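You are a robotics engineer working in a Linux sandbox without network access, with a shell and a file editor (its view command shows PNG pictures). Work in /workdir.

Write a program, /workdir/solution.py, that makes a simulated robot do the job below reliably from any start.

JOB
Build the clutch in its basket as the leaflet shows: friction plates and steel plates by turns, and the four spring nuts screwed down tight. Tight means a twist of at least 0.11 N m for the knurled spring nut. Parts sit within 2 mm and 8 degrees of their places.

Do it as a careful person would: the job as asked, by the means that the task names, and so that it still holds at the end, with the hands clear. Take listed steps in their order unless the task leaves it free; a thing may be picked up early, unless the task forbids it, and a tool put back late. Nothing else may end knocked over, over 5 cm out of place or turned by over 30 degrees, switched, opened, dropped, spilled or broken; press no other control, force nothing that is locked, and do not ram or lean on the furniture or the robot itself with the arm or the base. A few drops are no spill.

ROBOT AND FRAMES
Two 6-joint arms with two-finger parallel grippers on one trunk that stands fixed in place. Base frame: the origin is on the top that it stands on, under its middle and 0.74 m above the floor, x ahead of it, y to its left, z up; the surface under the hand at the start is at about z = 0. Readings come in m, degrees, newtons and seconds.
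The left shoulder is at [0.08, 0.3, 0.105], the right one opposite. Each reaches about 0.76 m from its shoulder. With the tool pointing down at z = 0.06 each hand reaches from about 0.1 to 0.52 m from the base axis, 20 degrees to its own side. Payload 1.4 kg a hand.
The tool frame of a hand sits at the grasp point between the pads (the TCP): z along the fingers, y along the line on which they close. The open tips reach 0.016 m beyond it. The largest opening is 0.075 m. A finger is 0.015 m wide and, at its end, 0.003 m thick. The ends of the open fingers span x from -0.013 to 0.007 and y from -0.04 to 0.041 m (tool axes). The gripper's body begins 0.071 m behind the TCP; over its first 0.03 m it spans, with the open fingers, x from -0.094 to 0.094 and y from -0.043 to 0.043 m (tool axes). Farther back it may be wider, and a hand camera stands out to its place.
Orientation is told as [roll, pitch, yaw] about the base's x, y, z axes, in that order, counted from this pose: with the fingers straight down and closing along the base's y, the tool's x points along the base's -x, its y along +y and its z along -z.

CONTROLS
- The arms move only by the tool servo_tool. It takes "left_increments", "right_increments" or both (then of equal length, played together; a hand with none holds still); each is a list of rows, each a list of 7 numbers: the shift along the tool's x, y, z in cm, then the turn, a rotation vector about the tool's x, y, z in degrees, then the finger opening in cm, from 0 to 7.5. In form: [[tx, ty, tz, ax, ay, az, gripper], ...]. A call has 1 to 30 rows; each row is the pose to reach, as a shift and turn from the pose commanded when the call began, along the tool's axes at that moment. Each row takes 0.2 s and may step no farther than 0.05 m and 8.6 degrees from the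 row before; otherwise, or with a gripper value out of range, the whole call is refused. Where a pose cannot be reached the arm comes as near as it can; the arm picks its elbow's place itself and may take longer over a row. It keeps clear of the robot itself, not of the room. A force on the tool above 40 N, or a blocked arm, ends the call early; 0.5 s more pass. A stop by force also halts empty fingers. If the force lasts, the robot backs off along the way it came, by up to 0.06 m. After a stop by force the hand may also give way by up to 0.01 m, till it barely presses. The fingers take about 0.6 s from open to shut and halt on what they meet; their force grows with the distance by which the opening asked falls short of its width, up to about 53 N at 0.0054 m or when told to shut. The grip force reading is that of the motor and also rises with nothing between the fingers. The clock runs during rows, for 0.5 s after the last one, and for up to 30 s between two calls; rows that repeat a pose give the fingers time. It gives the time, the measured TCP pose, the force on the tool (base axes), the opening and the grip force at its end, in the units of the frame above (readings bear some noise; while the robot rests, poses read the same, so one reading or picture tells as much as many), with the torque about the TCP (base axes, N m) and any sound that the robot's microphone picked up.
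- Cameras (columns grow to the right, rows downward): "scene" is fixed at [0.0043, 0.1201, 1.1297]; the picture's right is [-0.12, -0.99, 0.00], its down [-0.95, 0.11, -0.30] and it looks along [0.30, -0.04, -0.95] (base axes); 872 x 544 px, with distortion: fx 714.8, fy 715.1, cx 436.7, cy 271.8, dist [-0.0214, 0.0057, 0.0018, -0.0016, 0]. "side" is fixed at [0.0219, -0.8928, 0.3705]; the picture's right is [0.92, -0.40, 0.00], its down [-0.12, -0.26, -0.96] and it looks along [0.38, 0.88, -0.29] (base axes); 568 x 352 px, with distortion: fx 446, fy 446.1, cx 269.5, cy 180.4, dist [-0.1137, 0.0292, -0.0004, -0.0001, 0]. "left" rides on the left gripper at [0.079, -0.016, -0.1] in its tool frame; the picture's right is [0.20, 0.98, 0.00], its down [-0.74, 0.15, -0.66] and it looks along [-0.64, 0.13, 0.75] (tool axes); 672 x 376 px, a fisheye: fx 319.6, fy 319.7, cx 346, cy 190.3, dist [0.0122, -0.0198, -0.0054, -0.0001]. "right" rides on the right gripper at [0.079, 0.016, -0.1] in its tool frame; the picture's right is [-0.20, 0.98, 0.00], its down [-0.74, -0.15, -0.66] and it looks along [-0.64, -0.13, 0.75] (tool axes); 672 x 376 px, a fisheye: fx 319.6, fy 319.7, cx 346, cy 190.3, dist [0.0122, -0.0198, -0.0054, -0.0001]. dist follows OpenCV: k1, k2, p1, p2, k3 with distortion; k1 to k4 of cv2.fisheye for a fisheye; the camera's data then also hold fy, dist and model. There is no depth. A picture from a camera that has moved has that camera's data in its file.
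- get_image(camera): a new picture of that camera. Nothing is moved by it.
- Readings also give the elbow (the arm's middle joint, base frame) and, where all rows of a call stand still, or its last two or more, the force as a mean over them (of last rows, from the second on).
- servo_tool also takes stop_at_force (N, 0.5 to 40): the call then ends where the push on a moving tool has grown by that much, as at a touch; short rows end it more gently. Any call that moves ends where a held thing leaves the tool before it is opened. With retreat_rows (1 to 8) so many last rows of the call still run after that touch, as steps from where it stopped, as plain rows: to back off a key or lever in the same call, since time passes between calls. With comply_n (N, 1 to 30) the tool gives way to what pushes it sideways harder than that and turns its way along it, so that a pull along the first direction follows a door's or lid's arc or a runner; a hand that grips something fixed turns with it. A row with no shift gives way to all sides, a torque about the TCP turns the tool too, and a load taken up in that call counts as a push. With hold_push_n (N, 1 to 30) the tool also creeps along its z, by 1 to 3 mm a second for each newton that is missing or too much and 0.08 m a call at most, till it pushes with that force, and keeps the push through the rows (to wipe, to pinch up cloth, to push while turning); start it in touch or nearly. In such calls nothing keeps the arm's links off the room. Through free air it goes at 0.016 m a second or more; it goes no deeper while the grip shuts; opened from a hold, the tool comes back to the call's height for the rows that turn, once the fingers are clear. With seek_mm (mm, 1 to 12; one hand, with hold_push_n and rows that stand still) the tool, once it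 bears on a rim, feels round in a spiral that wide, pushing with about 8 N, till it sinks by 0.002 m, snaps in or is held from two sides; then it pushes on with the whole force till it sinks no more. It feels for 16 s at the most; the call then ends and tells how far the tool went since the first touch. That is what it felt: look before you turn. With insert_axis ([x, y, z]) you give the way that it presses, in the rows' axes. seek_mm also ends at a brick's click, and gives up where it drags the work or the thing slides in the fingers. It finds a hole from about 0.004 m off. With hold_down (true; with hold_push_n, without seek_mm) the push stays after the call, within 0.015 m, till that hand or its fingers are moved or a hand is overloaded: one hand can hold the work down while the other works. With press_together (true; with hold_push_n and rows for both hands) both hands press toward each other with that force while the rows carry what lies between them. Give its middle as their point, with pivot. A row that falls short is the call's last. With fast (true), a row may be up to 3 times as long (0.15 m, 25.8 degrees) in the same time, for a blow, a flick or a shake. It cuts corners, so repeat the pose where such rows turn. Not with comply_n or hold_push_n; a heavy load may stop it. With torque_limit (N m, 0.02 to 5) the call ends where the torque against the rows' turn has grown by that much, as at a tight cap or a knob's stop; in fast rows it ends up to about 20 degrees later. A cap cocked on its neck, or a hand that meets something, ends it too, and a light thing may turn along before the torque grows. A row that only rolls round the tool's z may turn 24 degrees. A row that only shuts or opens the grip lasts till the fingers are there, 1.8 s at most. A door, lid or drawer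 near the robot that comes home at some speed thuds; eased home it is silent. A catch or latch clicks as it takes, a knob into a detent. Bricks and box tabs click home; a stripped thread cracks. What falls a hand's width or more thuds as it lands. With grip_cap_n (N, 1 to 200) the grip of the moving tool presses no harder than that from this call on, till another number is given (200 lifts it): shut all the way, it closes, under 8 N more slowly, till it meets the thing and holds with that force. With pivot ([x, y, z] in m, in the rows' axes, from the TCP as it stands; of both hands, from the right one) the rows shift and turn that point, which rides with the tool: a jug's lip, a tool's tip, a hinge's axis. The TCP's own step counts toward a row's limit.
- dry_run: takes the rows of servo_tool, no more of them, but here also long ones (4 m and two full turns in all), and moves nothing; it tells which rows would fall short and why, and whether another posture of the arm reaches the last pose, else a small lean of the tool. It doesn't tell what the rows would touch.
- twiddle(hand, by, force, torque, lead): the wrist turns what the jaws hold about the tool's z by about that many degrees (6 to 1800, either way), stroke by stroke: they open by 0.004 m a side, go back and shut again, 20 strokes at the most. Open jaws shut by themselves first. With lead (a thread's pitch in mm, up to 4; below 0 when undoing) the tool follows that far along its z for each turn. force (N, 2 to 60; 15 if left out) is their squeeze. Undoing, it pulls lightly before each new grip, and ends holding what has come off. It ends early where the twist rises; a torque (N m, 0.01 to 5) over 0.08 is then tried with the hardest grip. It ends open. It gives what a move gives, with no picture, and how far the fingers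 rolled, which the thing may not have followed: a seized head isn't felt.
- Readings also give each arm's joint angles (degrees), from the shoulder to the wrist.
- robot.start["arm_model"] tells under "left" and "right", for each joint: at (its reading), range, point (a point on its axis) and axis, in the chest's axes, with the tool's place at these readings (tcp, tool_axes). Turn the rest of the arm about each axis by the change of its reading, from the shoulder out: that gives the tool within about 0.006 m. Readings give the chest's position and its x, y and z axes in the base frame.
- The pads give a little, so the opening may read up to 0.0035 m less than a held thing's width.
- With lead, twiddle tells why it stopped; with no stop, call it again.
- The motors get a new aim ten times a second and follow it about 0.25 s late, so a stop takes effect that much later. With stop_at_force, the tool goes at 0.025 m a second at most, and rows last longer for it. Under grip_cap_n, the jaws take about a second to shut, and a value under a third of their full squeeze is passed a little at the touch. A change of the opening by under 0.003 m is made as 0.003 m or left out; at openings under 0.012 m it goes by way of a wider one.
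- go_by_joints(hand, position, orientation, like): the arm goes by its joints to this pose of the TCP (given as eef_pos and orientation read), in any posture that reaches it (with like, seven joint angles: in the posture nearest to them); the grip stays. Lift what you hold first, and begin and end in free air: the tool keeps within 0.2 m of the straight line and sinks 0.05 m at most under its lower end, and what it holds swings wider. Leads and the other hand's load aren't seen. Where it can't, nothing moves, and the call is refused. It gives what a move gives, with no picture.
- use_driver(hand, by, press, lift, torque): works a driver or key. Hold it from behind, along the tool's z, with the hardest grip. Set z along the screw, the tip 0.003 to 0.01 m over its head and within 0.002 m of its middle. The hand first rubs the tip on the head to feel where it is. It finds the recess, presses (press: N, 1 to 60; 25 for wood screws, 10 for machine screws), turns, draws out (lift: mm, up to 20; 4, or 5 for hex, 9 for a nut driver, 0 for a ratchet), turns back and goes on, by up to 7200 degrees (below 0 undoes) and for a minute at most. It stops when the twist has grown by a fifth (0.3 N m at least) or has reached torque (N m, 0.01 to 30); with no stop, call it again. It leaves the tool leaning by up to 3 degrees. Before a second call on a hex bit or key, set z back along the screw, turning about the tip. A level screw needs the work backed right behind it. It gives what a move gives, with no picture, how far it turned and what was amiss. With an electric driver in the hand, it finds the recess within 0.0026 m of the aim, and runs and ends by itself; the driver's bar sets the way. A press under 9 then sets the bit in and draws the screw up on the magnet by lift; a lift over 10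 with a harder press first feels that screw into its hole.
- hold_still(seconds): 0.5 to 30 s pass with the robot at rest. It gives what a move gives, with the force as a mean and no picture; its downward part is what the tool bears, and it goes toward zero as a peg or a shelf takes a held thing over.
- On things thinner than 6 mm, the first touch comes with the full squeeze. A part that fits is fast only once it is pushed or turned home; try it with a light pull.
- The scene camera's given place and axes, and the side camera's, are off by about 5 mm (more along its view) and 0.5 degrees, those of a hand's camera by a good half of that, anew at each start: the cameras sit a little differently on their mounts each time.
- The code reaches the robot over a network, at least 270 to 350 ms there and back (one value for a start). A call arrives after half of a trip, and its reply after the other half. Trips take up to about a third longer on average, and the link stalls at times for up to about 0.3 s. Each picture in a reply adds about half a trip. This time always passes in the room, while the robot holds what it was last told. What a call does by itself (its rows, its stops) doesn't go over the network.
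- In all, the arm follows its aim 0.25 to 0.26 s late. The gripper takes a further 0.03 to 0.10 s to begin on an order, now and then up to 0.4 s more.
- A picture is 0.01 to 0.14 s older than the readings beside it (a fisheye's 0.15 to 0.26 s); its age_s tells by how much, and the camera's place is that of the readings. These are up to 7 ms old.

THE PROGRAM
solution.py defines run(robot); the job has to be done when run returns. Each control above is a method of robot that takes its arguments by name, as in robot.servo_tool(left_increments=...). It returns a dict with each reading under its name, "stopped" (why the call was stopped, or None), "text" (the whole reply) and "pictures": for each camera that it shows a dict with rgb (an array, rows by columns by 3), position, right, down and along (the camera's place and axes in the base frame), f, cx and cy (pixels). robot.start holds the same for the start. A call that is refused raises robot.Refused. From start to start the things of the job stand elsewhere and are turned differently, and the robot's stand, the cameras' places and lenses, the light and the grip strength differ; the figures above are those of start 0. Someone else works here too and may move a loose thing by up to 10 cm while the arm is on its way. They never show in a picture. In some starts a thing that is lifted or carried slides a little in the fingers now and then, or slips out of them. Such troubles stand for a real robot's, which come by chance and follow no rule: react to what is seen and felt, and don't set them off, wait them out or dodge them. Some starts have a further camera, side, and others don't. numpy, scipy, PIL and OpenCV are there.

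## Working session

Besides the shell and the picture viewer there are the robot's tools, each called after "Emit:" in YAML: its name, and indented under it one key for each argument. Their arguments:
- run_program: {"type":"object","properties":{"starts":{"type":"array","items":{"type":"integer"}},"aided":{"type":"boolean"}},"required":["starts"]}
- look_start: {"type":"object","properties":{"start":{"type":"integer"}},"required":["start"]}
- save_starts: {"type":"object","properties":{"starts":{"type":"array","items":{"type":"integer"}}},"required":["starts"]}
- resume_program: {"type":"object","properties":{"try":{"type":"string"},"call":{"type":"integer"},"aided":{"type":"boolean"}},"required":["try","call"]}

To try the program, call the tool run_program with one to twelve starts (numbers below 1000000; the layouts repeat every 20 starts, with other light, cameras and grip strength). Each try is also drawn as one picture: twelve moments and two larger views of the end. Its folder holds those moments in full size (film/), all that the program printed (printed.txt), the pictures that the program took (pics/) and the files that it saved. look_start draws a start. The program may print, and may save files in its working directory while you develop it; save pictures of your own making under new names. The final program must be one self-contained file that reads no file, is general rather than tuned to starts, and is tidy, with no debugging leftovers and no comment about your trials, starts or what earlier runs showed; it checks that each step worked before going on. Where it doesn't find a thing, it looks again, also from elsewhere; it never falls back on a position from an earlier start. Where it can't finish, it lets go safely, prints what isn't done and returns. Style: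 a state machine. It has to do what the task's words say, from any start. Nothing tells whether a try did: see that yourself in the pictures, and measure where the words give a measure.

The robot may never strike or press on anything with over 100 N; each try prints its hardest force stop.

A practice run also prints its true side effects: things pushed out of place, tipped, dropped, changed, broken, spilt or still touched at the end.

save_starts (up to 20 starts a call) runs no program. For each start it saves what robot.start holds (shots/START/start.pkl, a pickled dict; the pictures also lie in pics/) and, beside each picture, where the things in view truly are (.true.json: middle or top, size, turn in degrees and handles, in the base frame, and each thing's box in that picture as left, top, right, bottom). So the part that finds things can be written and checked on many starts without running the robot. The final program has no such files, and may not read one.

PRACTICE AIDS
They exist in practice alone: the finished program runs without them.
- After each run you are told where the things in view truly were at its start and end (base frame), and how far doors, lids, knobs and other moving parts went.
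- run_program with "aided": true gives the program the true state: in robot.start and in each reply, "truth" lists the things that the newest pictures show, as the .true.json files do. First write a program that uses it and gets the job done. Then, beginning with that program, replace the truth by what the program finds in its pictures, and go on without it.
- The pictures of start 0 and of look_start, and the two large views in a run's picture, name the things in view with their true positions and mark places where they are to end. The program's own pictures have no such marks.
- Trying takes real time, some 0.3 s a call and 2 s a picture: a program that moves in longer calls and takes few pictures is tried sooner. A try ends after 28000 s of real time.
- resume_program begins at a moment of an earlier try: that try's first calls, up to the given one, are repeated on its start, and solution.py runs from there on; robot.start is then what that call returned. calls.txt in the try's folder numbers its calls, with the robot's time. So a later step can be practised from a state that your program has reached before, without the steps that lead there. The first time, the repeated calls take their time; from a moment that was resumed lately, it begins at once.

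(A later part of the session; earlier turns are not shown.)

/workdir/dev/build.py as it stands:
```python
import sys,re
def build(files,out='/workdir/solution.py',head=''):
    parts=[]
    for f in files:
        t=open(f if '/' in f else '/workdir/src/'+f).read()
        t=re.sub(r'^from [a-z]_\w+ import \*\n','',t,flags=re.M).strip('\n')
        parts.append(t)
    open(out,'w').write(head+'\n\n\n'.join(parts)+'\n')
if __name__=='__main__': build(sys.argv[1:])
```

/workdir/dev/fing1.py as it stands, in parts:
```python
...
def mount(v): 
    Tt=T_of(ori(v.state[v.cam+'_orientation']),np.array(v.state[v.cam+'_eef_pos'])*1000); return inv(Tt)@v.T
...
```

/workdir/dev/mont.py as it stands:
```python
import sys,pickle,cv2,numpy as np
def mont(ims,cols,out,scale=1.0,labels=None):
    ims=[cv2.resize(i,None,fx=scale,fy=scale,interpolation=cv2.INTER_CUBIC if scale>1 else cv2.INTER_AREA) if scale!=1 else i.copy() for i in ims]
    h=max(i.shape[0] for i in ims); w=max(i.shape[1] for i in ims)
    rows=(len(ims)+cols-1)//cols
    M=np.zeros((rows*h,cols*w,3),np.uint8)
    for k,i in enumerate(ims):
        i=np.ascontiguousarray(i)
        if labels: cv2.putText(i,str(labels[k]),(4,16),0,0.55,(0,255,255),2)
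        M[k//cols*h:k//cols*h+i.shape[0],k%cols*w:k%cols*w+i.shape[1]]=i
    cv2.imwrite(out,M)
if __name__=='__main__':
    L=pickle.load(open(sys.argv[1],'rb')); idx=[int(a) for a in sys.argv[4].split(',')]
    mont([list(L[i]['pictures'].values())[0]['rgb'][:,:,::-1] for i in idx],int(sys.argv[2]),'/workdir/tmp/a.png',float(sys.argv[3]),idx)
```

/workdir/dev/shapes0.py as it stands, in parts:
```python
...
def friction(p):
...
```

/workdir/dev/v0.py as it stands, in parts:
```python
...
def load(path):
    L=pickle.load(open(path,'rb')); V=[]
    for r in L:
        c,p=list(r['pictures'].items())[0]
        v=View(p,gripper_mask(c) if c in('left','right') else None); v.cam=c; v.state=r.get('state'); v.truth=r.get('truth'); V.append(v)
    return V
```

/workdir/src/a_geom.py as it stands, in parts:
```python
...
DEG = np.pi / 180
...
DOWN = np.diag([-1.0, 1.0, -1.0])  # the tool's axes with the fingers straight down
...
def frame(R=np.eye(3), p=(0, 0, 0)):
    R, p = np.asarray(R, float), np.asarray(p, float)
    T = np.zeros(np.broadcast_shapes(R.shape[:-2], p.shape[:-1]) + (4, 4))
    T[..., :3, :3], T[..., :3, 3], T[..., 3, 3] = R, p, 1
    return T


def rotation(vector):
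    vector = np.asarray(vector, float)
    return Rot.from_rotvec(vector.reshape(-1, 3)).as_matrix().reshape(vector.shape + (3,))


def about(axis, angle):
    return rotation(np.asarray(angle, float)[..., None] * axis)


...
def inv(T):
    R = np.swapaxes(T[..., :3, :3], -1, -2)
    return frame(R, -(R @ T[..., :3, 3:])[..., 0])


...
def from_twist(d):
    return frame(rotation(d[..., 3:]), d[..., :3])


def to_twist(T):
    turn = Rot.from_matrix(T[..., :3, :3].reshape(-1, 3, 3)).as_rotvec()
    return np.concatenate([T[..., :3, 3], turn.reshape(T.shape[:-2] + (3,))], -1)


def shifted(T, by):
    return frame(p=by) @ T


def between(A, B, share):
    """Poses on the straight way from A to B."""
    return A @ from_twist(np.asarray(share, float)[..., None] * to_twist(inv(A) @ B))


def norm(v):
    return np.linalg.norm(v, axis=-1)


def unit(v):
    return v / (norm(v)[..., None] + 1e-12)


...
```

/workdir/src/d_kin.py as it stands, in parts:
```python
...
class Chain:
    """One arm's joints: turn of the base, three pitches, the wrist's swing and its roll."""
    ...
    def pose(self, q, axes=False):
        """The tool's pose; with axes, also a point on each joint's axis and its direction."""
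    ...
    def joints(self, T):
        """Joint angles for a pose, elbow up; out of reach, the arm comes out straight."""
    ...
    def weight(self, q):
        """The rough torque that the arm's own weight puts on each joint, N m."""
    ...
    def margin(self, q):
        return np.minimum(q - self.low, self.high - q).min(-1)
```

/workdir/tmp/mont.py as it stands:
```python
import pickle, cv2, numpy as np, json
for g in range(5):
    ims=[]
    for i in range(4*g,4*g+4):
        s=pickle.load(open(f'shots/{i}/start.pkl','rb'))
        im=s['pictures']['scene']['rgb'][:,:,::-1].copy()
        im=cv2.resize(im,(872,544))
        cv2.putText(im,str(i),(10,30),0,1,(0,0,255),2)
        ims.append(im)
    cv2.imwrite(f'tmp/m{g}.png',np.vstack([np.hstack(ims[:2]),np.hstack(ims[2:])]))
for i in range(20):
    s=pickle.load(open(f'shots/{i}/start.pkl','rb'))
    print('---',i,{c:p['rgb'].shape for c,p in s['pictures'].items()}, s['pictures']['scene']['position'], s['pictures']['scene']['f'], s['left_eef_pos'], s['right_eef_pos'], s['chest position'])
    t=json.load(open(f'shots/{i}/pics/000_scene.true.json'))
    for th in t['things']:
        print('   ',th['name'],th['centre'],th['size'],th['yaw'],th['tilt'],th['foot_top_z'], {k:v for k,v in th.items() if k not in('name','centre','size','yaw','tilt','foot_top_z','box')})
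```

```bash
cd /workdir; cat > tmp/t.py <<'EOF'
import pickle,numpy as np
np.set_printoptions(suppress=True,linewidth=220,precision=2,floatmode='fixed')
L=pickle.load(open('runs/006_start5/log.pkl','rb'))
for d,n,rep,t,q,F in L[:49]: print('%5.2f'%d[0],t,q['left'],q['right'])
for st in (5,0,1):
  L=pickle.load(open(f'runs/006_start{st}/log.pkl','rb'))
  for a in('left','right'):
    c=np.array([l[0] for l in L[48:]]); q=np.array([l[4][a] for l in L[48:]]); dq=np.diff(q,axis=0); lag=(c-q)[1:]; n=np.array([l[1] for l in L[49:]])
    for nn in(2,6):
      print(st,a,nn,' | '.join('%5.2f(%.2f) %5.2f(%.2f)'%(lag[(dq[:,j]>.3)&(n==nn),j].mean(),lag[(dq[:,j]>.3)&(n==nn),j].std(),lag[(dq[:,j]<-.3)&(n==nn),j].mean(),lag[(dq[:,j]<-.3)&(n==nn),j].std()) for j in range(6)))
EOF
python3 tmp/t.py
```

```text
 0.00 3.8 [-0.01  0.77 -0.44 -0.05 -0.67 -0.39] [-0.17  0.82 -0.64  0.39  0.51  0.17]
 0.15 4.9 [ 0.01  0.67 -0.05 -0.03 -0.03 -0.31] [-0.13  0.66 -0.02  0.31  0.63  0.43]
 0.30 5.9 [0.06 0.67 0.10 0.01 0.07 0.14] [-0.07  0.61  0.02  0.42  0.66  0.47]
 0.45 7.0 [0.14 0.73 0.16 0.38 0.10 0.15] [0.20 0.58 0.15 0.48 0.51 0.40]
 0.60 8.0 [0.44 0.66 0.33 0.43 0.12 0.36] [0.22 0.56 0.16 0.67 0.57 0.49]
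 0.75 9.1 [0.61 0.67 0.88 0.48 0.30 0.37] [0.52 0.55 0.42 0.64 0.53 0.69]
 0.90 10.1 [0.77 0.74 0.88 0.66 0.49 0.42] [0.46 0.59 0.63 0.84 0.78 0.76]
 1.05 11.2 [0.96 0.79 0.90 0.82 0.44 0.72] [0.63 0.79 0.73 0.83 0.85 1.18]
 1.20 12.2 [1.02 0.79 1.20 0.87 0.93 0.87] [0.97 0.77 1.14 0.95 0.91 1.15]
 1.35 13.3 [1.17 0.80 1.37 0.88 1.03 0.92] [1.00 0.78 1.22 1.05 0.97 1.23]
 1.50 14.3 [1.38 1.27 1.40 1.32 0.96 1.18] [1.13 0.78 1.34 1.25 0.96 1.30]
 1.65 15.4 [1.41 1.30 1.46 1.50 1.51 1.17] [1.21 1.25 1.37 1.36 1.35 1.44]
 1.80 16.4 [1.56 1.36 1.41 1.64 1.51 1.51] [1.48 1.18 1.52 1.37 1.36 1.66]
 1.65 17.5 [1.61 1.42 1.44 1.71 1.39 1.55] [1.60 1.30 1.44 1.69 1.28 1.45]
 1.50 18.5 [1.48 1.43 1.48 1.67 1.39 1.58] [1.55 1.25 1.49 1.55 1.34 1.50]
 1.35 19.7 [1.31 1.45 1.37 1.53 1.43 1.46] [1.38 1.24 1.48 1.48 1.31 1.47]
 1.20 20.7 [1.33 1.49 1.24 1.58 1.22 1.33] [1.20 1.24 1.43 1.22 1.32 1.44]
 1.05 21.8 [1.19 1.49 1.20 1.20 1.15 1.28] [1.07 1.20 1.47 0.99 1.35 1.46]
 0.90 22.8 [1.20 1.46 0.94 1.29 1.06 1.17] [1.05 1.14 1.45 0.94 1.11 1.29]
 0.75 23.9 [0.97 1.44 0.96 0.79 1.06 0.92] [0.81 1.16 1.20 0.81 0.91 1.12]
 0.60 24.9 [0.88 1.17 0.75 0.49 0.99 0.91] [0.63 1.06 1.00 0.61 0.85 1.19]
 0.45 26.0 [0.59 1.04 0.79 0.36 1.03 0.81] [0.50 0.76 0.92 0.41 0.68 0.71]
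 0.30 27.0 [0.57 0.98 0.79 0.30 0.51 0.72] [0.33 0.80 0.66 0.57 0.55 0.78]
 0.15 28.1 [0.43 0.90 0.59 0.13 0.59 0.36] [0.11 0.63 0.71 0.31 0.44 0.60]
-0.00 29.2 [ 0.12  0.58  0.43 -0.18  0.51  0.38] [-0.03  0.46  0.53  0.06  0.34  0.64]
-0.15 30.3 [ 0.03  0.37  0.24 -0.14  0.16 -0.13] [-0.07  0.37  0.45 -0.02 -0.15  0.07]
-0.30 31.3 [-0.04  0.32 -0.23 -0.15 -0.08 -0.26] [-0.41  0.30  0.12 -0.20 -0.03  0.11]
-0.45 32.4 [-0.18  0.22 -0.20 -0.25  0.03 -0.12] [-0.56  0.19  0.06 -0.31 -0.13  0.06]
-0.60 33.6 [-0.62  0.03 -0.25 -0.50  0.00 -0.38] [-0.55  0.04 -0.25 -0.47 -0.45 -0.25]
-0.75 34.8 [-0.56 -0.23 -0.34 -0.61 -0.53 -0.54] [-0.74  0.04 -0.43 -0.62 -0.45 -0.25]
-0.90 35.9 [-0.69 -0.32 -0.57 -0.88 -0.50 -0.51] [-0.89 -0.30 -0.48 -0.85 -0.78 -0.40]
-1.05 36.9 [-0.87 -0.55 -0.69 -1.19 -0.43 -0.94] [-1.18 -0.47 -0.63 -0.88 -0.70 -0.61]
-1.20 38.0 [-0.95 -0.55 -0.96 -1.18 -0.99 -0.86] [-1.29 -0.82 -0.70 -1.44 -0.93 -0.58]
-1.05 39.0 [-1.04 -0.49 -1.03 -1.10 -0.91 -0.97] [-1.20 -0.78 -0.76 -1.29 -1.01 -0.78]
-0.90 40.0 [-0.75 -0.54 -0.98 -1.02 -0.97 -1.06] [-1.13 -0.76 -0.72 -1.03 -1.00 -0.75]
-0.75 41.1 [-0.73 -0.56 -0.63 -1.07 -0.90 -0.87] [-1.06 -0.70 -0.77 -0.90 -0.83 -0.52]
-0.60 42.1 [-0.69 -0.61 -0.43 -0.77 -0.73 -0.72] [-0.96 -0.65 -0.76 -0.64 -0.82 -0.52]
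-0.45 43.2 [-0.64 -0.54 -0.35 -0.58 -0.59 -0.66] [-0.82 -0.67 -0.58 -0.70 -0.79 -0.47]
-0.30 44.2 [-0.50 -0.45 -0.26 -0.48 -0.53 -0.70] [-0.76 -0.71 -0.48 -0.60 -0.63 -0.53]
-0.15 45.3 [-0.29 -0.53 -0.09 -0.57 -0.52 -0.41] [-0.51 -0.61 -0.21 -0.50 -0.46 -0.18]
 0.00 46.4 [-0.21 -0.48 -0.08 -0.36 -0.47 -0.49] [-0.43 -0.60 -0.07 -0.34 -0.45 -0.16]
 0.15 47.4 [ 0.03 -0.55  0.11 -0.26 -0.49 -0.13] [-0.34 -0.52  0.14 -0.35 -0.03  0.35]
 0.30 48.5 [ 0.18  0.12 -0.03  0.28 -0.00 -0.08] [ 0.09 -0.35  0.20 -0.03 -0.06  0.31]
 0.45 49.5 [0.28 0.12 0.05 0.33 0.02 0.32] [ 0.24 -0.02  0.24  0.19  0.03  0.36]
 0.60 50.6 [ 0.51  0.03  0.56  0.49 -0.02  0.29] [ 0.19 -0.00  0.55  0.15  0.44  0.61]
 0.75 51.6 [0.53 0.15 0.62 0.49 0.59 0.37] [0.39 0.09 0.80 0.41 0.53 0.61]
 0.90 52.7 [0.70 0.56 0.71 0.71 0.57 0.69] [0.30 0.15 0.93 0.48 0.71 1.10]
 0.90 53.7 [0.74 0.63 0.65 0.79 0.51 0.65] [0.37 0.13 0.95 0.47 0.71 1.04]
 0.90 55.8 [0.75 0.62 0.69 0.76 0.51 0.64] [0.38 0.12 0.99 0.45 0.71 1.03]
5 left 2  0.22(0.09) -0.18(0.15) |  0.71(0.24) -0.63(0.11) |  0.10(0.27) -0.53(0.16) |  0.35(0.10) -0.08(0.16) |  0.34(0.11) -0.35(0.19) |  0.26(0.18) -0.25(0.09)
5 left 6  0.21(0.09) -0.23(0.07) |  0.52(0.09) -0.64(0.25) |  0.12(0.24) -0.42(0.24) |  0.22(0.14) -0.05(0.24) |  0.35(0.06) -0.31(0.13) |  0.25(0.12) -0.24(0.10)
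5 right 2  0.48(0.15)  0.03(0.08) |  0.68(0.15) -0.45(0.19) |  0.05(0.24) -0.72(0.19) |  0.33(0.07) -0.11(0.14) |  0.35(0.13) -0.34(0.18) | -0.01(0.16) -0.61(0.14)
5 right 6  0.46(0.16)  0.03(0.09) |  0.53(0.11) -0.44(0.17) |  0.06(0.25) -0.55(0.20) |  0.35(0.13) -0.09(0.27) |  0.32(0.13) -0.37(0.16) |  0.08(0.16) -0.46(0.08)
0 left 2  0.17(0.14) -0.19(0.11) |  0.32(0.07) -0.58(0.11) |  0.18(0.25) -0.66(0.27) |  0.40(0.21) -0.21(0.14) |  0.25(0.12) -0.39(0.10) |  0.14(0.11) -0.25(0.19)
0 left 6  0.18(0.13) -0.21(0.09) |  0.43(0.21) -0.69(0.08) | -0.02(0.35) -0.44(0.22) |  0.27(0.20) -0.18(0.27) |  0.32(0.11) -0.29(0.13) |  0.25(0.13) -0.18(0.08)
0 right 2  0.53(0.12)  0.05(0.15) |  0.54(0.20) -0.46(0.18) |  0.27(0.26) -0.63(0.14) |  0.18(0.12) -0.20(0.18) |  0.32(0.08) -0.36(0.14) |  0.04(0.15) -0.56(0.20)
0 right 6  0.42(0.12)  0.13(0.06) |  0.45(0.13) -0.46(0.06) |  0.13(0.23) -0.53(0.12) |  0.27(0.14) -0.08(0.12) |  0.35(0.16) -0.40(0.14) | -0.07(0.12) -0.59(0.23)
1 left 2  0.17(0.12) -0.21(0.06) |  0.68(0.23) -0.66(0.20) |  0.23(0.24) -0.53(0.40) |  0.27(0.17) -0.21(0.17) |  0.36(0.11) -0.27(0.16) |  0.31(0.21) -0.26(0.13)
1 left 6  0.21(0.09) -0.23(0.13) |  0.46(0.06) -0.60(0.18) |  0.13(0.16) -0.53(0.16) |  0.25(0.15) -0.09(0.14) |  0.33(0.08) -0.31(0.10) |  0.18(0.10) -0.21(0.12)
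1 right 2  0.52(0.14) -0.05(0.08) |  0.51(0.19) -0.35(0.09) |  0.15(0.13) -0.72(0.19) |  0.31(0.11) -0.17(0.19) |  0.40(0.14) -0.27(0.10) |  0.11(0.09) -0.48(0.13)
1 right 6  0.43(0.10)  0.01(0.10) |  0.54(0.15) -0.41(0.18) |  0.10(0.06) -0.58(0.20) |  0.34(0.12) -0.15(0.15) |  0.38(0.13) -0.31(0.10) | -0.01(0.13) -0.66(0.18)
```

```bash
cd /workdir/src && cat > /workdir/dev/x2.py <<'EOF'
import pickle
def rd(r,side): return frame(Rot.from_euler('xyz',r[side+'_orientation'],degrees=True).as_matrix()@DOWN,np.array(r[side+'_eef_pos'])*1000)
def run(robot):
    np.set_printoptions(suppress=True,linewidth=200,precision=2)
    s=robot.start; K={a:Chain(s['arm_model'][a],np.array(s['chest position'])) for a in('left','right')}
    H={'left':frame(about(Z,-.7)@DOWN,(310,100,112)),'right':frame(DOWN,(400,-250,70))}
    C=dict(H)
    for a in K: r=robot.go_by_joints(hand=a,position=list(C[a][:3,3]/1000),orientation=list(Rot.from_matrix(C[a][:3,:3]@DOWN).as_euler('xyz',degrees=True)))
    log=[]; db=np.array([.2,.52,.33,.2,.33,.26])*DEG; Q={a:K[a].joints(C[a]) for a in K}
    def go(d,n,rep,tag,ease=True,ff=1):
        rows={}
        for a in K:
            q1=K[a].joints(shifted(H[a],d)); u=np.arange(1,n+1)/n
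            if ease: u=u*u*(3-2*u)
            u=np.r_[u,[1]*rep]; c=Q[a]+(q1-Q[a])*u[:,None]+ff*db*np.clip((q1-Q[a])/(.1*DEG),-1,1); Q[a]=q1
            T=K[a].pose(c); w=to_twist(inv(C[a])@T); C[a]=T[-1]
            rows[a+'_increments']=np.c_[w[:,:3]/10,w[:,3:]/DEG,np.full(len(u),7.5)].tolist()
        r=robot.servo_tool(**rows); log.append((tag,d,{a:(K[a].joints(rd(r,a))-Q[a])/DEG for a in K},{a:rd(r,a)[:3,3]-H[a][:3,3]-d for a in K}))
    rng=np.random.default_rng(0)
    for n,ease in((1,0),(3,0),(8,1),(16,1)):
        for k in range(10):
            d=np.r_[rng.uniform(-2,2,2),0]*(k>3); go(d+15*Z,3,0,'up'); go(d,n,2,('down',n),ease)
    go(15*Z,3,0,'up')
    for k in range(5): go(15*Z,1,0,'rest',ff=0) if 0 else log.append(('rest',0,0,{a:rd(r,a)[:3,3] for r in [robot.hold_still(seconds=.5)] for a in K}))
    pickle.dump(log,open('log.pkl','wb'))
EOF
python3 /workdir/dev/build.py a_geom.py d_kin.py /workdir/dev/x2.py
```

```text
(no output)
```

Emit:
run_program:
  starts: [5]

```text
start 5: the program ran to its end; ended at 175 s after 88 calls; force stops 0; side effects: none; picture: runs/007_start5/film.png
truly, at the start (base frame, m): clutch basket middle [0.31, 0.06, 0.035], turned -90.0 degrees; hub spacer middle [0.205, 0.095, 0.004], turned -94.0 degrees; clutch hub middle [0.47, 0.06, 0.032], turned -90.0 degrees; friction plate middle [0.283, 0.44, 0.019], turned -90.0 degrees; steel plate middle [0.266, -0.213, 0.018], turned -87.0 degrees; friction plate middle [0.283, 0.296, 0.019], turned -90.0 degrees; steel plate middle [0.274, -0.356, 0.018], turned -87.0 degrees; friction plate middle [0.427, 0.44, 0.019], turned -90.0 degrees; steel plate middle [0.41, -0.205, 0.018], turned -87.0 degrees; friction plate middle [0.427, 0.296, 0.019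], turned -90.0 degrees; red pressure plate middle [0.39, -0.414, 0.022], turned -15.0 degrees; lifter bearing middle [0.118, 0.001, 0.006], turned -82.0 degrees; lifter pin middle [0.536, -0.195, 0.013], turned 32.0 degrees; clutch spring middle [0.138, 0.123, 0.011], turned -38.0 degrees; clutch spring middle [0.286, 0.198, 0.02], turned -90.0 degrees; clutch spring middle [0.326, 0.164, 0.011], turned 70.0 degrees
truly, at the end (base frame, m): clutch basket middle [0.31, 0.06, 0.035], turned -90.0 degrees; hub spacer middle [0.205, 0.095, 0.004], turned -94.0 degrees; clutch hub middle [0.47, 0.06, 0.032], turned -90.0 degrees; friction plate middle [0.283, 0.44, 0.019], turned -90.0 degrees; steel plate middle [0.266, -0.213, 0.018], turned -87.0 degrees; friction plate middle [0.283, 0.296, 0.019], turned -90.0 degrees; steel plate middle [0.274, -0.356, 0.018], turned -87.0 degrees; friction plate middle [0.427, 0.44, 0.019], turned -90.0 degrees; steel plate middle [0.41, -0.205, 0.018], turned -87.0 degrees; friction plate middle [0.427, 0.296, 0.019], turned -90.0 degrees; red pressure plate middle [0.39, -0.414, 0.022], turned -15.0 degrees; lifter bearing middle [0.118, 0.001, 0.006], turned -82.0 degrees; lifter pin middle [0.536, -0.195, 0.013], turned 32.0 degrees; clutch spring middle [0.138, 0.123, 0.011], turned -38.0 degrees; clutch spring middle [0.286, 0.198, 0.02], turned -90.0 degrees; clutch spring middle [0.326, 0.164, 0.011], turned 70.0 degrees
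```

```bash
cd /workdir; cat > tmp/t.py <<'EOF'
import pickle,numpy as np
np.set_printoptions(suppress=True,linewidth=220,precision=2,floatmode='fixed')
L=pickle.load(open('runs/007_start5/log.pkl','rb'))
for tag,d,q,p in L:
    if tag=='rest': print(p)
    elif tag!='up': print(tag[1],q['left'],p['left'],' ',q['right'],p['right'])
EOF
python3 tmp/t.py
```

```text
1 [-0.11  0.37 -0.26  0.39 -0.19  0.32] [-1.30 -0.80 -0.70]   [-0.08  0.09 -0.38  0.37  0.21  0.08] [0.20 0.10 1.20]
1 [-0.01  0.11  0.25 -0.15 -0.30  0.22] [-1.00 -0.60 -1.60]   [-0.10  0.10 -0.40  0.27  0.20  0.10] [0.70 0.00 1.10]
1 [-0.10  0.04  0.27 -0.01 -0.09  0.21] [-1.50 -0.10 -1.20]   [-0.05  0.10 -0.17  0.06  0.10  0.05] [0.50 0.00 0.10]
1 [-0.02 -0.09  0.31 -0.11 -0.10  0.22] [-1.00  0.10 -0.70]   [-0.07  0.10  0.04 -0.24 -0.01  0.07] [ 0.80 -0.40 -0.90]
1 [-0.16  0.03  0.38 -0.21 -0.09 -0.03] [-1.27 -0.44 -1.70]   [-0.09 -0.03  0.17  0.07 -0.07  0.19] [-0.97 -1.04 -0.40]
1 [ 0.11 -0.24  0.35 -0.11 -0.10 -0.30] [-0.46  1.09 -0.10]   [-0.04  0.25 -0.28  0.13  0.01  0.14] [ 0.64 -0.21 -0.30]
1 [ 0.05  0.04  0.17 -0.00 -0.09 -0.24] [-0.43  0.57 -0.80]   [ 0.08  0.24 -0.42  0.38 -0.07  0.02] [0.17 0.27 0.40]
1 [ 0.03 -0.15  0.50 -0.24 -0.10 -0.22] [-0.82  0.70 -1.20]   [-0.02  0.19  0.09  0.03 -0.06  0.02] [-0.62 -0.40 -1.40]
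1 [ 0.02  0.08 -0.36  0.28 -0.10 -0.01] [ 0.15 -0.37  1.10]   [-0.05 -0.01  0.63 -0.52  0.01  0.15] [-0.75 -0.47 -2.60]
1 [ 0.09  0.04  0.37 -0.20 -0.10 -0.18] [-0.30  0.71 -1.70]   [-0.17  0.21  0.12 -0.23  0.01  0.17] [ 0.40 -1.09 -1.80]
3 [ 0.11  0.01  0.01 -0.02 -0.10 -0.11] [ 0.30  0.30 -0.10]   [-0.11 -0.00 -0.23  0.33  0.01  0.21] [-0.20 -0.80  1.10]
3 [ 0.03  0.11  0.22 -0.13 -0.10 -0.12] [-0.30  0.20 -1.50]   [-0.10  0.02  0.06  0.04 -0.09  0.10] [-0.30 -1.00 -0.30]
3 [ 0.05 -0.03  0.36 -0.33 -0.10 -0.04] [-0.10  0.10 -1.40]   [-0.02  0.01 -0.08  0.07  0.00  0.12] [ 0.10 -0.20  0.30]
3 [ 0.02 -0.13  0.45 -0.32 -0.10 -0.11] [-0.50  0.30 -1.20]   [-0.10 -0.13  0.00  0.23  0.01  0.20] [-0.80 -0.80  0.90]
3 [ 0.01 -0.06 -0.19  0.15 -0.10  0.00] [-0.04 -0.30  1.10]   [-0.04 -0.09  0.12 -0.13 -0.01  0.14] [ 0.06 -0.40  0.00]
3 [ 0.03  0.26  0.12  0.02 -0.09 -0.12] [-0.45  0.34 -1.80]   [-0.06  0.12 -0.51  0.48  0.01  0.06] [ 0.35 -0.36  1.50]
3 [ 0.04  0.22 -0.26  0.14 -0.10 -0.14] [ 0.46 -0.29 -0.10]   [-0.22  0.12 -0.47  0.35  0.00  0.32] [ 0.86 -1.49  1.30]
3 [ 0.19 -0.15  0.21 -0.16 -0.10 -0.18] [ 0.40  0.86 -0.10]   [-0.04 -0.02 -0.22  0.14 -0.01  0.14] [ 0.50 -0.34  1.00]
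3 [-0.00  0.11  0.21 -0.22 -0.10  0.01] [-0.14 -0.26 -1.50]   [-0.12 -0.02 -0.12  0.35 -0.07  0.02] [-0.74 -1.06  0.80]
3 [ 0.05 -0.21 -0.09  0.10 -0.10 -0.05] [-0.04  0.07  1.50]   [ 0.05 -0.30  0.28 -0.17 -0.03 -0.15] [-0.44  0.27  0.60]
8 [ 0.06 -0.08  0.16 -0.18 -0.10 -0.05] [ 0.10  0.00 -0.30]   [-0.08  0.09 -0.25  0.26  0.01 -0.02] [ 0.10 -0.40  0.60]
8 [-0.01  0.19  0.14 -0.13 -0.10 -0.08] [-0.20 -0.20 -1.60]   [-0.07  0.10 -0.02  0.12  0.03 -0.03] [-0.40 -0.40 -0.40]
8 [-0.02 -0.04  0.44 -0.29 -0.10 -0.07] [-0.70  0.10 -1.60]   [-0.12  0.12  0.04 -0.07  0.01 -0.08] [ 0.10 -0.60 -0.90]
8 [ 0.00 -0.09  0.16  0.03 -0.10  0.00] [-0.80  0.30 -0.10]   [-0.01  0.12 -0.21  0.39  0.04 -0.09] [-0.70  0.00  0.40]
8 [ 0.05  0.07 -0.11 -0.06 -0.10 -0.04] [ 0.56 -0.43  0.00]   [-0.08 -0.02 -0.28  0.21 -0.01  0.08] [ 0.56 -0.53  1.30]
8 [ 0.02  0.11 -0.00 -0.01 -0.10 -0.01] [-0.05 -0.16 -0.60]   [ 0.00  0.12 -0.30  0.38  0.03 -0.10] [-0.25  0.14  0.70]
8 [ 0.06  0.02  0.28 -0.10 -0.10 -0.06] [-0.51  0.57 -1.20]   [ 0.01  0.04  0.02  0.05 -0.09 -0.11] [-0.31 -0.13 -0.30]
8 [ 0.02  0.04 -0.12  0.09 -0.10 -0.11] [ 0.06 -0.20  0.30]   [-0.01  0.30 -0.10  0.20 -0.05  0.01] [-0.54 -0.30 -1.20]
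8 [-0.05  0.25  0.02 -0.06 -0.10  0.05] [-0.20 -0.59 -1.40]   [-0.11  0.01  0.34 -0.14 -0.07  0.11] [-0.90 -1.09 -1.40]
8 [ 0.11 -0.07  0.44 -0.26 -0.10 -0.10] [-0.32  0.79 -1.40]   [ 0.05  0.28 -0.29  0.22 -0.07 -0.25] [ 0.28  0.29 -0.40]
16 [-0.06 -0.10  0.20 -0.10 -0.10  0.16] [-0.80 -0.30 -0.30]   [-0.06  0.19 -0.59  0.61 -0.07 -0.04] [ 0.20 -0.50  1.50]
16 [-0.06 -0.15  0.41 -0.26 -0.10  0.17] [-1.00 -0.20 -0.90]   [-0.03  0.19 -0.22  0.14 -0.09 -0.07] [ 0.40 -0.30 -0.20]
16 [ 0.03 -0.20  0.23 -0.13 -0.10  0.17] [-0.50  0.10  0.10]   [-0.05  0.14 -0.02 -0.00 -0.09 -0.05] [ 0.10 -0.50 -0.70]
16 [-0.00  0.06  0.34 -0.20 -0.10  0.11] [-0.70  0.10 -1.70]   [ 0.00  0.14 -0.24  0.21 -0.09 -0.00] [ 0.20 -0.20  0.20]
16 [ 0.11 -0.05  0.36 -0.31 -0.10 -0.00] [ 0.04  0.38 -1.30]   [-0.02  0.14  0.03  0.14 -0.06  0.02] [-0.76 -0.42 -0.80]
16 [ 0.00 -0.10  0.59 -0.38 -0.10  0.10] [-0.92  0.29 -1.90]   [-0.09  0.19 -0.51  0.61  0.04  0.19] [-0.22 -0.61  1.20]
16 [-0.00 -0.16  0.34 -0.27 -0.10  0.11] [-0.46 -0.12 -0.60]   [-0.18  0.17 -0.19  0.22  0.03  0.18] [ 0.04 -1.12 -0.10]
16 [ 0.10 -0.15  0.15 -0.09 -0.10 -0.09] [0.00 0.40 0.20]   [ 0.06  0.15 -0.47  0.33 -0.10 -0.06] [0.70 0.20 1.10]
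16 [-0.02 -0.09  0.21 -0.12 -0.10  0.03] [-0.58 -0.08 -0.40]   [-0.11  0.18 -0.48  0.62 -0.06  0.11] [-0.28 -0.98  1.20]
16 [ 0.07  0.06  0.21 -0.27 -0.10 -0.06] [ 0.30 -0.04 -1.30]   [ 0.07  0.22 -0.67  0.67 -0.07 -0.07] [0.20 0.26 1.70]
{'left': array([310.00,  99.90, 125.60]), 'right': array([ 399.90, -250.10,   84.00])}
{'left': array([310.00,  99.90, 125.60]), 'right': array([ 400.00, -250.10,   84.10])}
{'left': array([310.00,  99.80, 125.70]), 'right': array([ 400.00, -250.10,   84.20])}
{'left': array([310.00,  99.80, 125.80]), 'right': array([ 400.40, -249.90,   84.20])}
{'left': array([310.10,  99.70, 125.90]), 'right': array([ 400.50, -249.90,   84.30])}
```

```bash
cd /workdir; cat > tmp/t.py <<'EOF'
import pickle,numpy as np,sys,cv2
sys.path.insert(0,'dev')
from mont import mont
L=pickle.load(open('runs/005_start5/log.pkl','rb'))
for i in (0,26,35,47): print(i,[t['name'][:9]+('*' if 'box' in t else '') for t in L[i]['truth']])
print(L[47]['text'][:600])
ims=[]
for i in (26,28,47,49,34,17): ims.append((255*(list(L[i]['pictures'].values())[0]['rgb'][:,:,::-1]/255.)**.8).astype(np.uint8))
mont(ims,2,'tmp/a.png',1.0)
EOF
python3 tmp/t.py
```

```text
0 ['clutch ba', 'hub space', 'clutch hu', 'friction ', 'steel pla', 'friction ', 'steel pla', 'friction ', 'steel pla', 'friction ', 'red press', 'lifter be', 'lifter pi', 'clutch sp', 'clutch sp', 'clutch sp']
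26 ['clutch ba', 'hub space', 'clutch hu', 'friction ', 'steel pla', 'friction ', 'steel pla', 'friction ', 'steel pla', 'friction ', 'red press', 'lifter be', 'lifter pi', 'clutch sp', 'clutch sp', 'clutch sp']
35 ['clutch ba', 'hub space', 'clutch hu', 'friction ', 'steel pla', 'friction ', 'steel pla', 'friction ', 'steel pla', 'friction ', 'red press', 'lifter be', 'lifter pi', 'clutch sp', 'clutch sp', 'clutch sp']
47 ['clutch ba', 'hub space', 'clutch hu', 'friction ', 'steel pla', 'friction ', 'steel pla', 'friction ', 'steel pla', 'friction ', 'red press', 'lifter be', 'lifter pi', 'clutch sp', 'clutch sp', 'clutch sp']
taken
```

View /workdir/tmp/a.png

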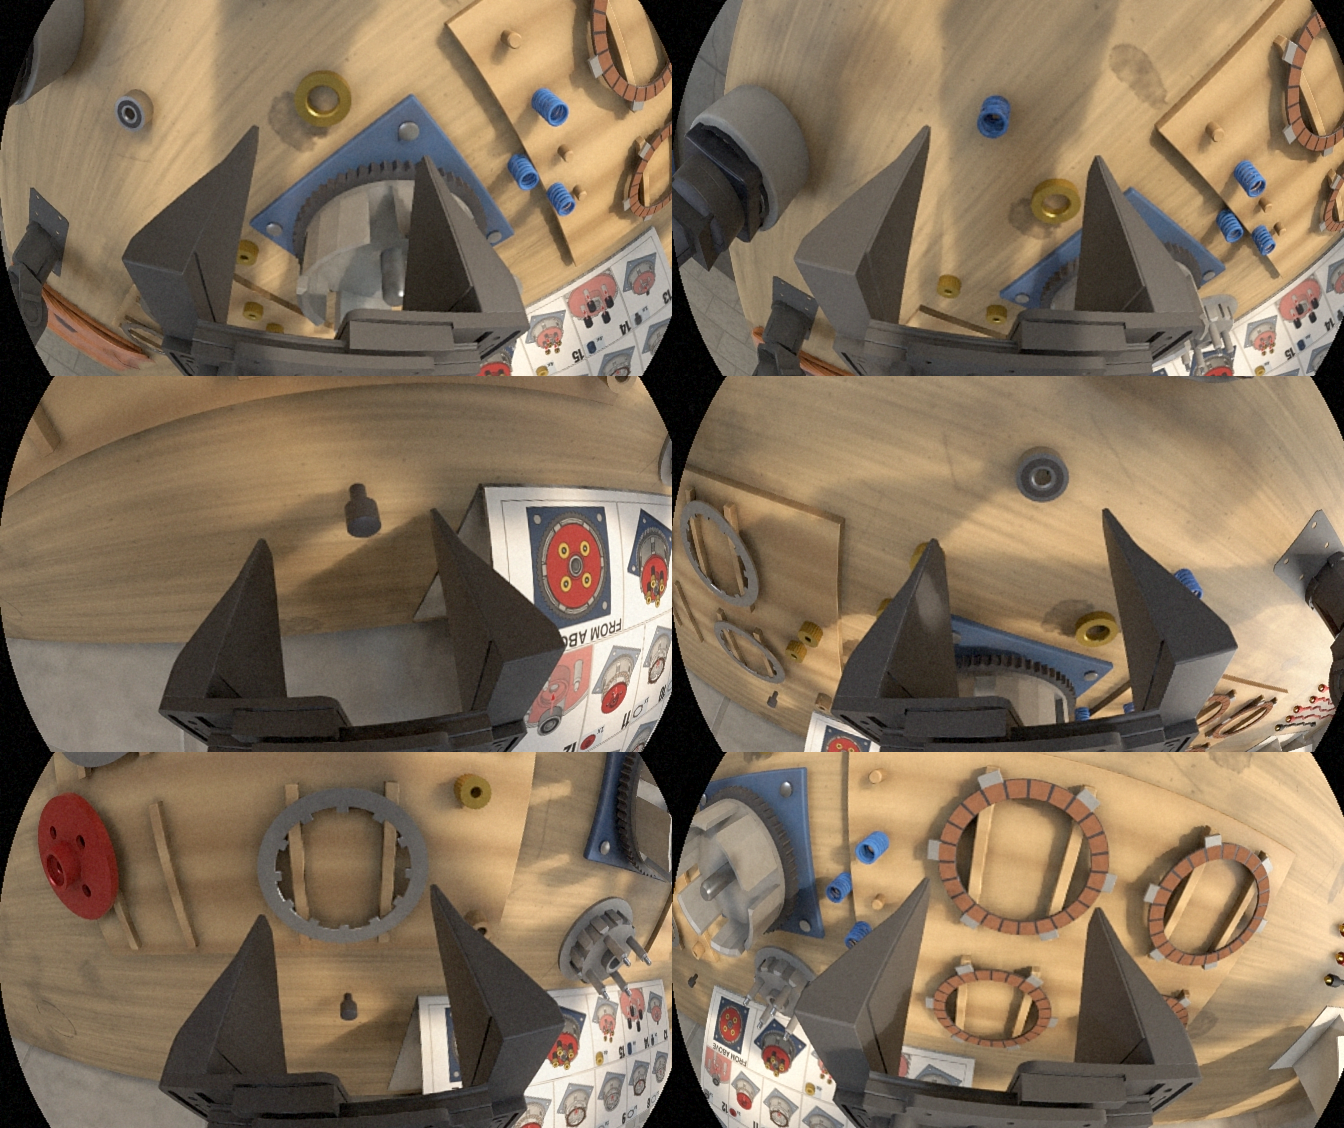

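```bash
df -h /workdir | tail -1; du -sh /workdir/runs; ls /workdir/runs/005_start5/pics | head -4; cat /workdir/runs/005_start5/pics/$(ls /workdir/runs/005_start5/pics | grep json | head -1) | head -c 700; cd /workdir/src; cat > e_arm.py <<'EOF'
from d_kin import *


# ---------------------------------------------------------------- moving an arm

STICK = np.array([0.2, 0.52, 0.33, 0.2, 0.33, 0.26]) * DEG  # lag of a moving joint, from friction
ROW_SHIFT, ROW_TURN = 32.0, 7.0 * DEG
OPEN = 75.0


def camera_frame(picture):
    axes = np.array([picture["right"], picture["down"], picture["along"]]).T
    return frame(Rot.from_matrix(axes).as_matrix(), np.array(picture["position"]) * 1000)


class Arm:
    """Takes true poses, and makes up for the errors of the readings and for the joints' friction.

    errors: shift and turn of the base (6), zero offsets (6) and give under weight (6) of the
    joints, shift and turn of the camera on its mount (6).
    """

    def __init__(self, robot, side):
        self.robot, self.side = robot, side
        self.sign = 1 if side == "left" else -1
        self.chain = Chain(robot.start["arm_model"][side], np.array(robot.start["chest position"]))
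        self.errors = np.zeros(24)
        self.sag = np.zeros(6)
        self.grip = OPEN
        self.read(robot.start)
        self.mount = inv(self.chain.pose(self.q)) @ camera_frame(robot.start["pictures"][side])
        self.command, self.wanted = None, self.q

    def read(self, reply):
        turn = Rot.from_euler("xyz", reply[self.side + "_orientation"], degrees=True).as_matrix()
        self.q = self.chain.joints(frame(turn @ DOWN, np.array(reply[self.side + "_eef_pos"]) * 1000))
        self.width = reply[self.side + "_gripper_width"] * 1000
        self.reply = reply

    def footing(self, errors):
        return frame(p=self.chain.base) @ from_twist(errors[..., :6]) @ frame(p=-self.chain.base)

    def pose(self, q=None, errors=None):
        q = self.q if q is None else q
        errors = self.errors if errors is None else errors
        true = q + errors[..., 6:12] + errors[..., 12:18] * self.chain.weight(q)
        return self.footing(errors) @ self.chain.pose(true)

    def eye(self, errors=None):
        """The camera's pose in the tool's frame."""
        return self.mount @ from_twist((self.errors if errors is None else errors)[..., 18:])

    def joints(self, T):
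        true = self.chain.joints(inv(self.footing(self.errors)) @ T) - self.errors[6:12]
        return true - self.errors[12:18] * self.chain.weight(true)

    def eased(self, T):
        """Leans the tool outward about its grasp point as far as the wrist needs."""
        for _ in range(5):
            q = self.joints(T)
            excess = np.maximum(q[..., 3] - self.chain.high[3] + 4 * DEG, 0)
            T = frame(rotation(-excess[..., None] * about(Z, q[..., 0])[..., 1]) @ T[..., :3, :3], T[..., :3, 3])
        return T

    def rejoin(self):
        """Gives the arm a known command again; only in free air."""
        goal = self.eased(self.chain.pose(self.q))
        angles = Rot.from_matrix(goal[:3, :3] @ DOWN).as_euler("xyz", degrees=True)
        self.read(self.robot.go_by_joints(hand=self.side, position=(goal[:3, 3] / 1000).tolist(),
                                          orientation=angles.tolist()))
        self.command, self.wanted = goal, self.chain.joints(goal)

    def play(self, commands, **options):
        """Sends poses as rows; tells whether they all ran."""
        for first in range(0, len(commands), 30):
            part = commands[first:first + 30]
            steps = to_twist(inv(self.command) @ part)
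            rows = np.c_[steps[:, :3] / 10, steps[:, 3:] / DEG, np.full(len(part), self.grip / 10)]
            self.read(self.robot.servo_tool(**{self.side + "_increments": rows.tolist()}, **options))
            self.command = part[-1]
            astray = norm(self.chain.pose(self.q)[:3, 3] - part[-1, :3, 3]) > 25
            if self.reply["stopped"] or astray:
                self.command, self.wanted = self.chain.pose(self.q + self.sag), self.q
                return False
        return True

    def follow(self, path, free=True, pace=1.0, rest=2, **options):
        """Moves through true poses; in free air the lag that is left teaches the joints' sag."""
        before = self.q
        wanted = np.vstack([before, self.joints(np.reshape(path, (-1, 4, 4)))])
        poses = self.chain.pose(wanted)
        legs = to_twist(inv(poses[:-1]) @ poses[1:])
        length = np.r_[0, np.cumsum(np.maximum(norm(legs[:, :3]) / ROW_SHIFT, norm(legs[:, 3:]) / ROW_TURN) + 1e-6)]
        count = int(np.ceil(length[-1] / pace))
        marks = np.r_[0, 0.3, np.arange(1, count + 1), count + 0.5, count + 0.8] / (count + 0.8) * length[-1]
        wanted = np.stack([np.interp(marks, length, column) for column in wanted.T], 1)
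        lead, leads = np.zeros(6), []
        for step in np.diff(wanted, axis=0):
            lead = np.clip(lead + step / (0.12 * DEG), -1, 1)
            leads.append(lead)
        commands = np.clip(wanted[1:] + self.sag + STICK * leads, self.chain.low + 0.3 * DEG, self.chain.high - 0.3 * DEG)
        commands = np.vstack([commands] + [commands[-1]] * rest)
        if not self.play(self.chain.pose(commands), **options):
            return False
        self.wanted = wanted[-1]
        if free:
            lag = commands[-1] - self.q
            moved = np.abs(self.q - before) > 0.15 * DEG
            self.sag = np.where(moved, self.sag + 0.6 * (lag - STICK * lead - self.sag),
                                np.clip(self.sag, lag - STICK, lag + STICK))
        return True

    def line(self, goal, **options):
        return self.follow(between(self.pose(), goal, np.linspace(0.2, 1, 5)), **options)

    def set_grip(self, opening, rows=4, **options):
        self.grip = float(np.clip(opening, 0, OPEN))
        return self.play(np.array([self.command] * rows), **options)
EOF
cat > /workdir/dev/x3.py <<'EOF'
import pickle
LOG=[]
def stance(arm,at,lean,roll):
    az=np.arctan2(*(np.array(at[:2])-arm.chain.base[:2])[::-1])
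    return about(Z,az)@about(Y,-lean*DEG)@about(Z,roll*DEG)@DOWN
def travel(arm,goal,cruise):
    q0,q1=arm.q,arm.joints(goal); u=np.linspace(0,1,12)[:,None]
    P=arm.pose(q0+(q1-q0)*u); z0,z1=P[0,2,3],P[-1,2,3]
    P[:,2,3]=np.maximum(z0+(z1-z0)*u[:,0],cruise if norm(P[0,:2,3]-P[-1,:2,3])>60 else 0)
    ok=arm.follow(np.concatenate([arm.eased(P),goal[None]]))
    if not ok: print('STOP',arm.side,goal[:3,3].round(),arm.reply['stopped']); arm.rejoin()
def snap(arm,tag):
    r=arm.robot.get_image(camera=arm.side); p=dict(r['pictures'][arm.side]); p['rgb']=cv2.imencode('.png',p['rgb'])[1]
    LOG.append(dict(side=arm.side,tag=tag,pic=p,q=arm.q,width=arm.width,err=arm.q-arm.wanted))
def view(arm,at,dist,lean,roll,zmin,tag,g=75):
    R=stance(arm,at,lean,roll); d=unit(np.array([-0.45,0.09*arm.sign,0.89]))
    p=np.array(at)-R@(arm.mount[:3,3]+d*dist); p[2]=max(p[2],zmin); arm.grip=g
    T=arm.eased(frame(R,p))
    if arm.chain.margin(arm.joints(T))<1*DEG: print('skip',tag); return
    travel(arm,T,125); snap(arm,tag)
def park(arm):
    at=np.array([20,arm.sign*540,170.]); travel(arm,arm.eased(frame(stance(arm,at,10,0),at)),140)
def run(robot):
    A={s:Arm(robot,s) for s in('left','right')}; truth=robot.start['truth']
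    for a in A.values(): a.rejoin(); park(a)
    r=robot.get_image(camera='scene'); p=dict(r['pictures']['scene']); p['rgb']=cv2.imencode('.png',p['rgb'])[1]; LOG.append(dict(side='scene',tag='scene',pic=p))
    at=lambda n:[np.array(t['centre'])*1000 for t in truth if t['name']==n]
    for side,plate in(('left','friction plate'),('right','steel plate')):
        a=A[side]; P=at(plate)
        for c,(lean,roll,g) in zip(P,[(0,-60,75),(15,60,40),(0,0,15),(20,-30,75)]): view(a,c,190,lean,roll*a.sign,60,plate,g)
        if side=='right': view(a,at('red pressure plate')[0],180,15,30,70,'press',55)
        for lean,roll in[(5,-70),(30,0),(5,70),(0,0)]: view(a,at('clutch basket')[0],190,lean,roll,105,'basket')
        view(a,at('clutch hub')[0],175,25,0,95,'hub')
        for t in truth:
            c=np.array(t['centre'])*1000
            if t['name'] in('hub spacer','lifter bearing','lifter pin','clutch spring') and (c[1]>0)==(side=='left'):
                low=60 if min(norm((c-at(n)[0])[:2]) for n in('clutch basket','clutch hub'))>170 else 100
                far=norm((c-a.chain.base)[:2])>420
                view(a,c,160,25 if far else 0,0,low,t['name']); view(a,c,160,30 if far else 25,70*a.sign*(-1 if far else 1),low+10,t['name'])
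        if side=='right':
            B=at('clutch basket')[0]
            for c in([230,B[1]-160,0],[400,B[1]-170,0]): view(a,c,200,10,0,100,'nuts')
        park(a)
    pickle.dump(dict(log=LOG,truth=truth,start={k:v for k,v in robot.start.items() if k!='pictures'},mount={s:A[s].mount for s in A}),open('log.pkl','wb'))
EOF
python3 /workdir/dev/build.py a_geom.py d_kin.py e_arm.py /workdir/dev/x3.py
```

```text
/dev/vda        252G  1.7G   80G   3% /
175M	/workdir/runs
000_left.json
000_left.png
000_right.json
000_right.png
{"position": [0.3209, 0.2805, 0.2161], "right": [-0.2022, 0.9793, -0.0069], "down": [0.7442, 0.1582, 0.649], "along": [0.6366, 0.1262, -0.7608], "f": 319.6, "cx": 346.0, "cy": 190.3, "fy": 319.7, "dist": [0.0122, -0.0198, -0.0054, -0.0001], "model": "fisheye", "age_s": 0.18}
```

Emit:
run_program:
  starts: [13]
  aided: true

```text
start 13: the program ran to its end; ended at 179 s after 73 calls; force stops 0; side effects: none; picture: runs/008_start13/film.png
truly, at the start (base frame, m): clutch basket middle [0.324, 0.012, 0.035], turned -91.0 degrees; hub spacer middle [0.476, 0.125, 0.012], turned -148.0 degrees; clutch hub middle [0.47, 0.01, 0.032], turned -90.0 degrees; friction plate middle [0.295, 0.404, 0.019], turned -93.0 degrees; steel plate middle [0.249, -0.218, 0.018], turned -88.0 degrees; friction plate middle [0.287, 0.26, 0.019], turned -93.0 degrees; steel plate middle [0.253, -0.362, 0.018], turned -88.0 degrees; friction plate middle [0.439, 0.396, 0.019], turned -93.0 degrees; steel plate middle [0.393, -0.214, 0.018], turned -88.0 degrees; friction plate middle [0.431, 0.253, 0.019], turned -93.0 degrees; red pressure plate middle [0.397, -0.358, 0.029], turned -88.0 degrees; lifter bearing middle [0.172, -0.124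, 0.012], turned 113.0 degrees; lifter pin middle [0.496, -0.075, 0.013], turned 129.0 degrees; clutch spring middle [0.172, 0.134, 0.011], turned -158.0 degrees; clutch spring middle [0.21, 0.05, 0.011], turned -81.0 degrees; clutch spring middle [0.331, 0.16, 0.02], turned -93.0 degrees
truly, at the end (base frame, m): clutch basket middle [0.324, 0.012, 0.035], turned -91.0 degrees; hub spacer middle [0.476, 0.125, 0.012], turned -148.0 degrees; clutch hub middle [0.47, 0.01, 0.032], turned -90.0 degrees; friction plate middle [0.295, 0.404, 0.019], turned -93.0 degrees; steel plate middle [0.249, -0.218, 0.018], turned -88.0 degrees; friction plate middle [0.287, 0.26, 0.019], turned -93.0 degrees; steel plate middle [0.253, -0.362, 0.018], turned -88.0 degrees; friction plate middle [0.439, 0.396, 0.019], turned -93.0 degrees; steel plate middle [0.393, -0.214, 0.018], turned -88.0 degrees; friction plate middle [0.431, 0.253, 0.019], turned -93.0 degrees; red pressure plate middle [0.397, -0.358, 0.029], turned -88.0 degrees; lifter bearing middle [0.172, -0.124, 0.012], turned 113.0 degrees; lifter pin middle [0.496, -0.075, 0.013], turned 129.0 degrees; clutch spring middle [0.172, 0.134, 0.011], turned -158.0 degrees; clutch spring middle [0.21, 0.05, 0.011], turned -81.0 degrees; clutch spring middle [0.331, 0.16, 0.02], turned -93.0 degrees
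```

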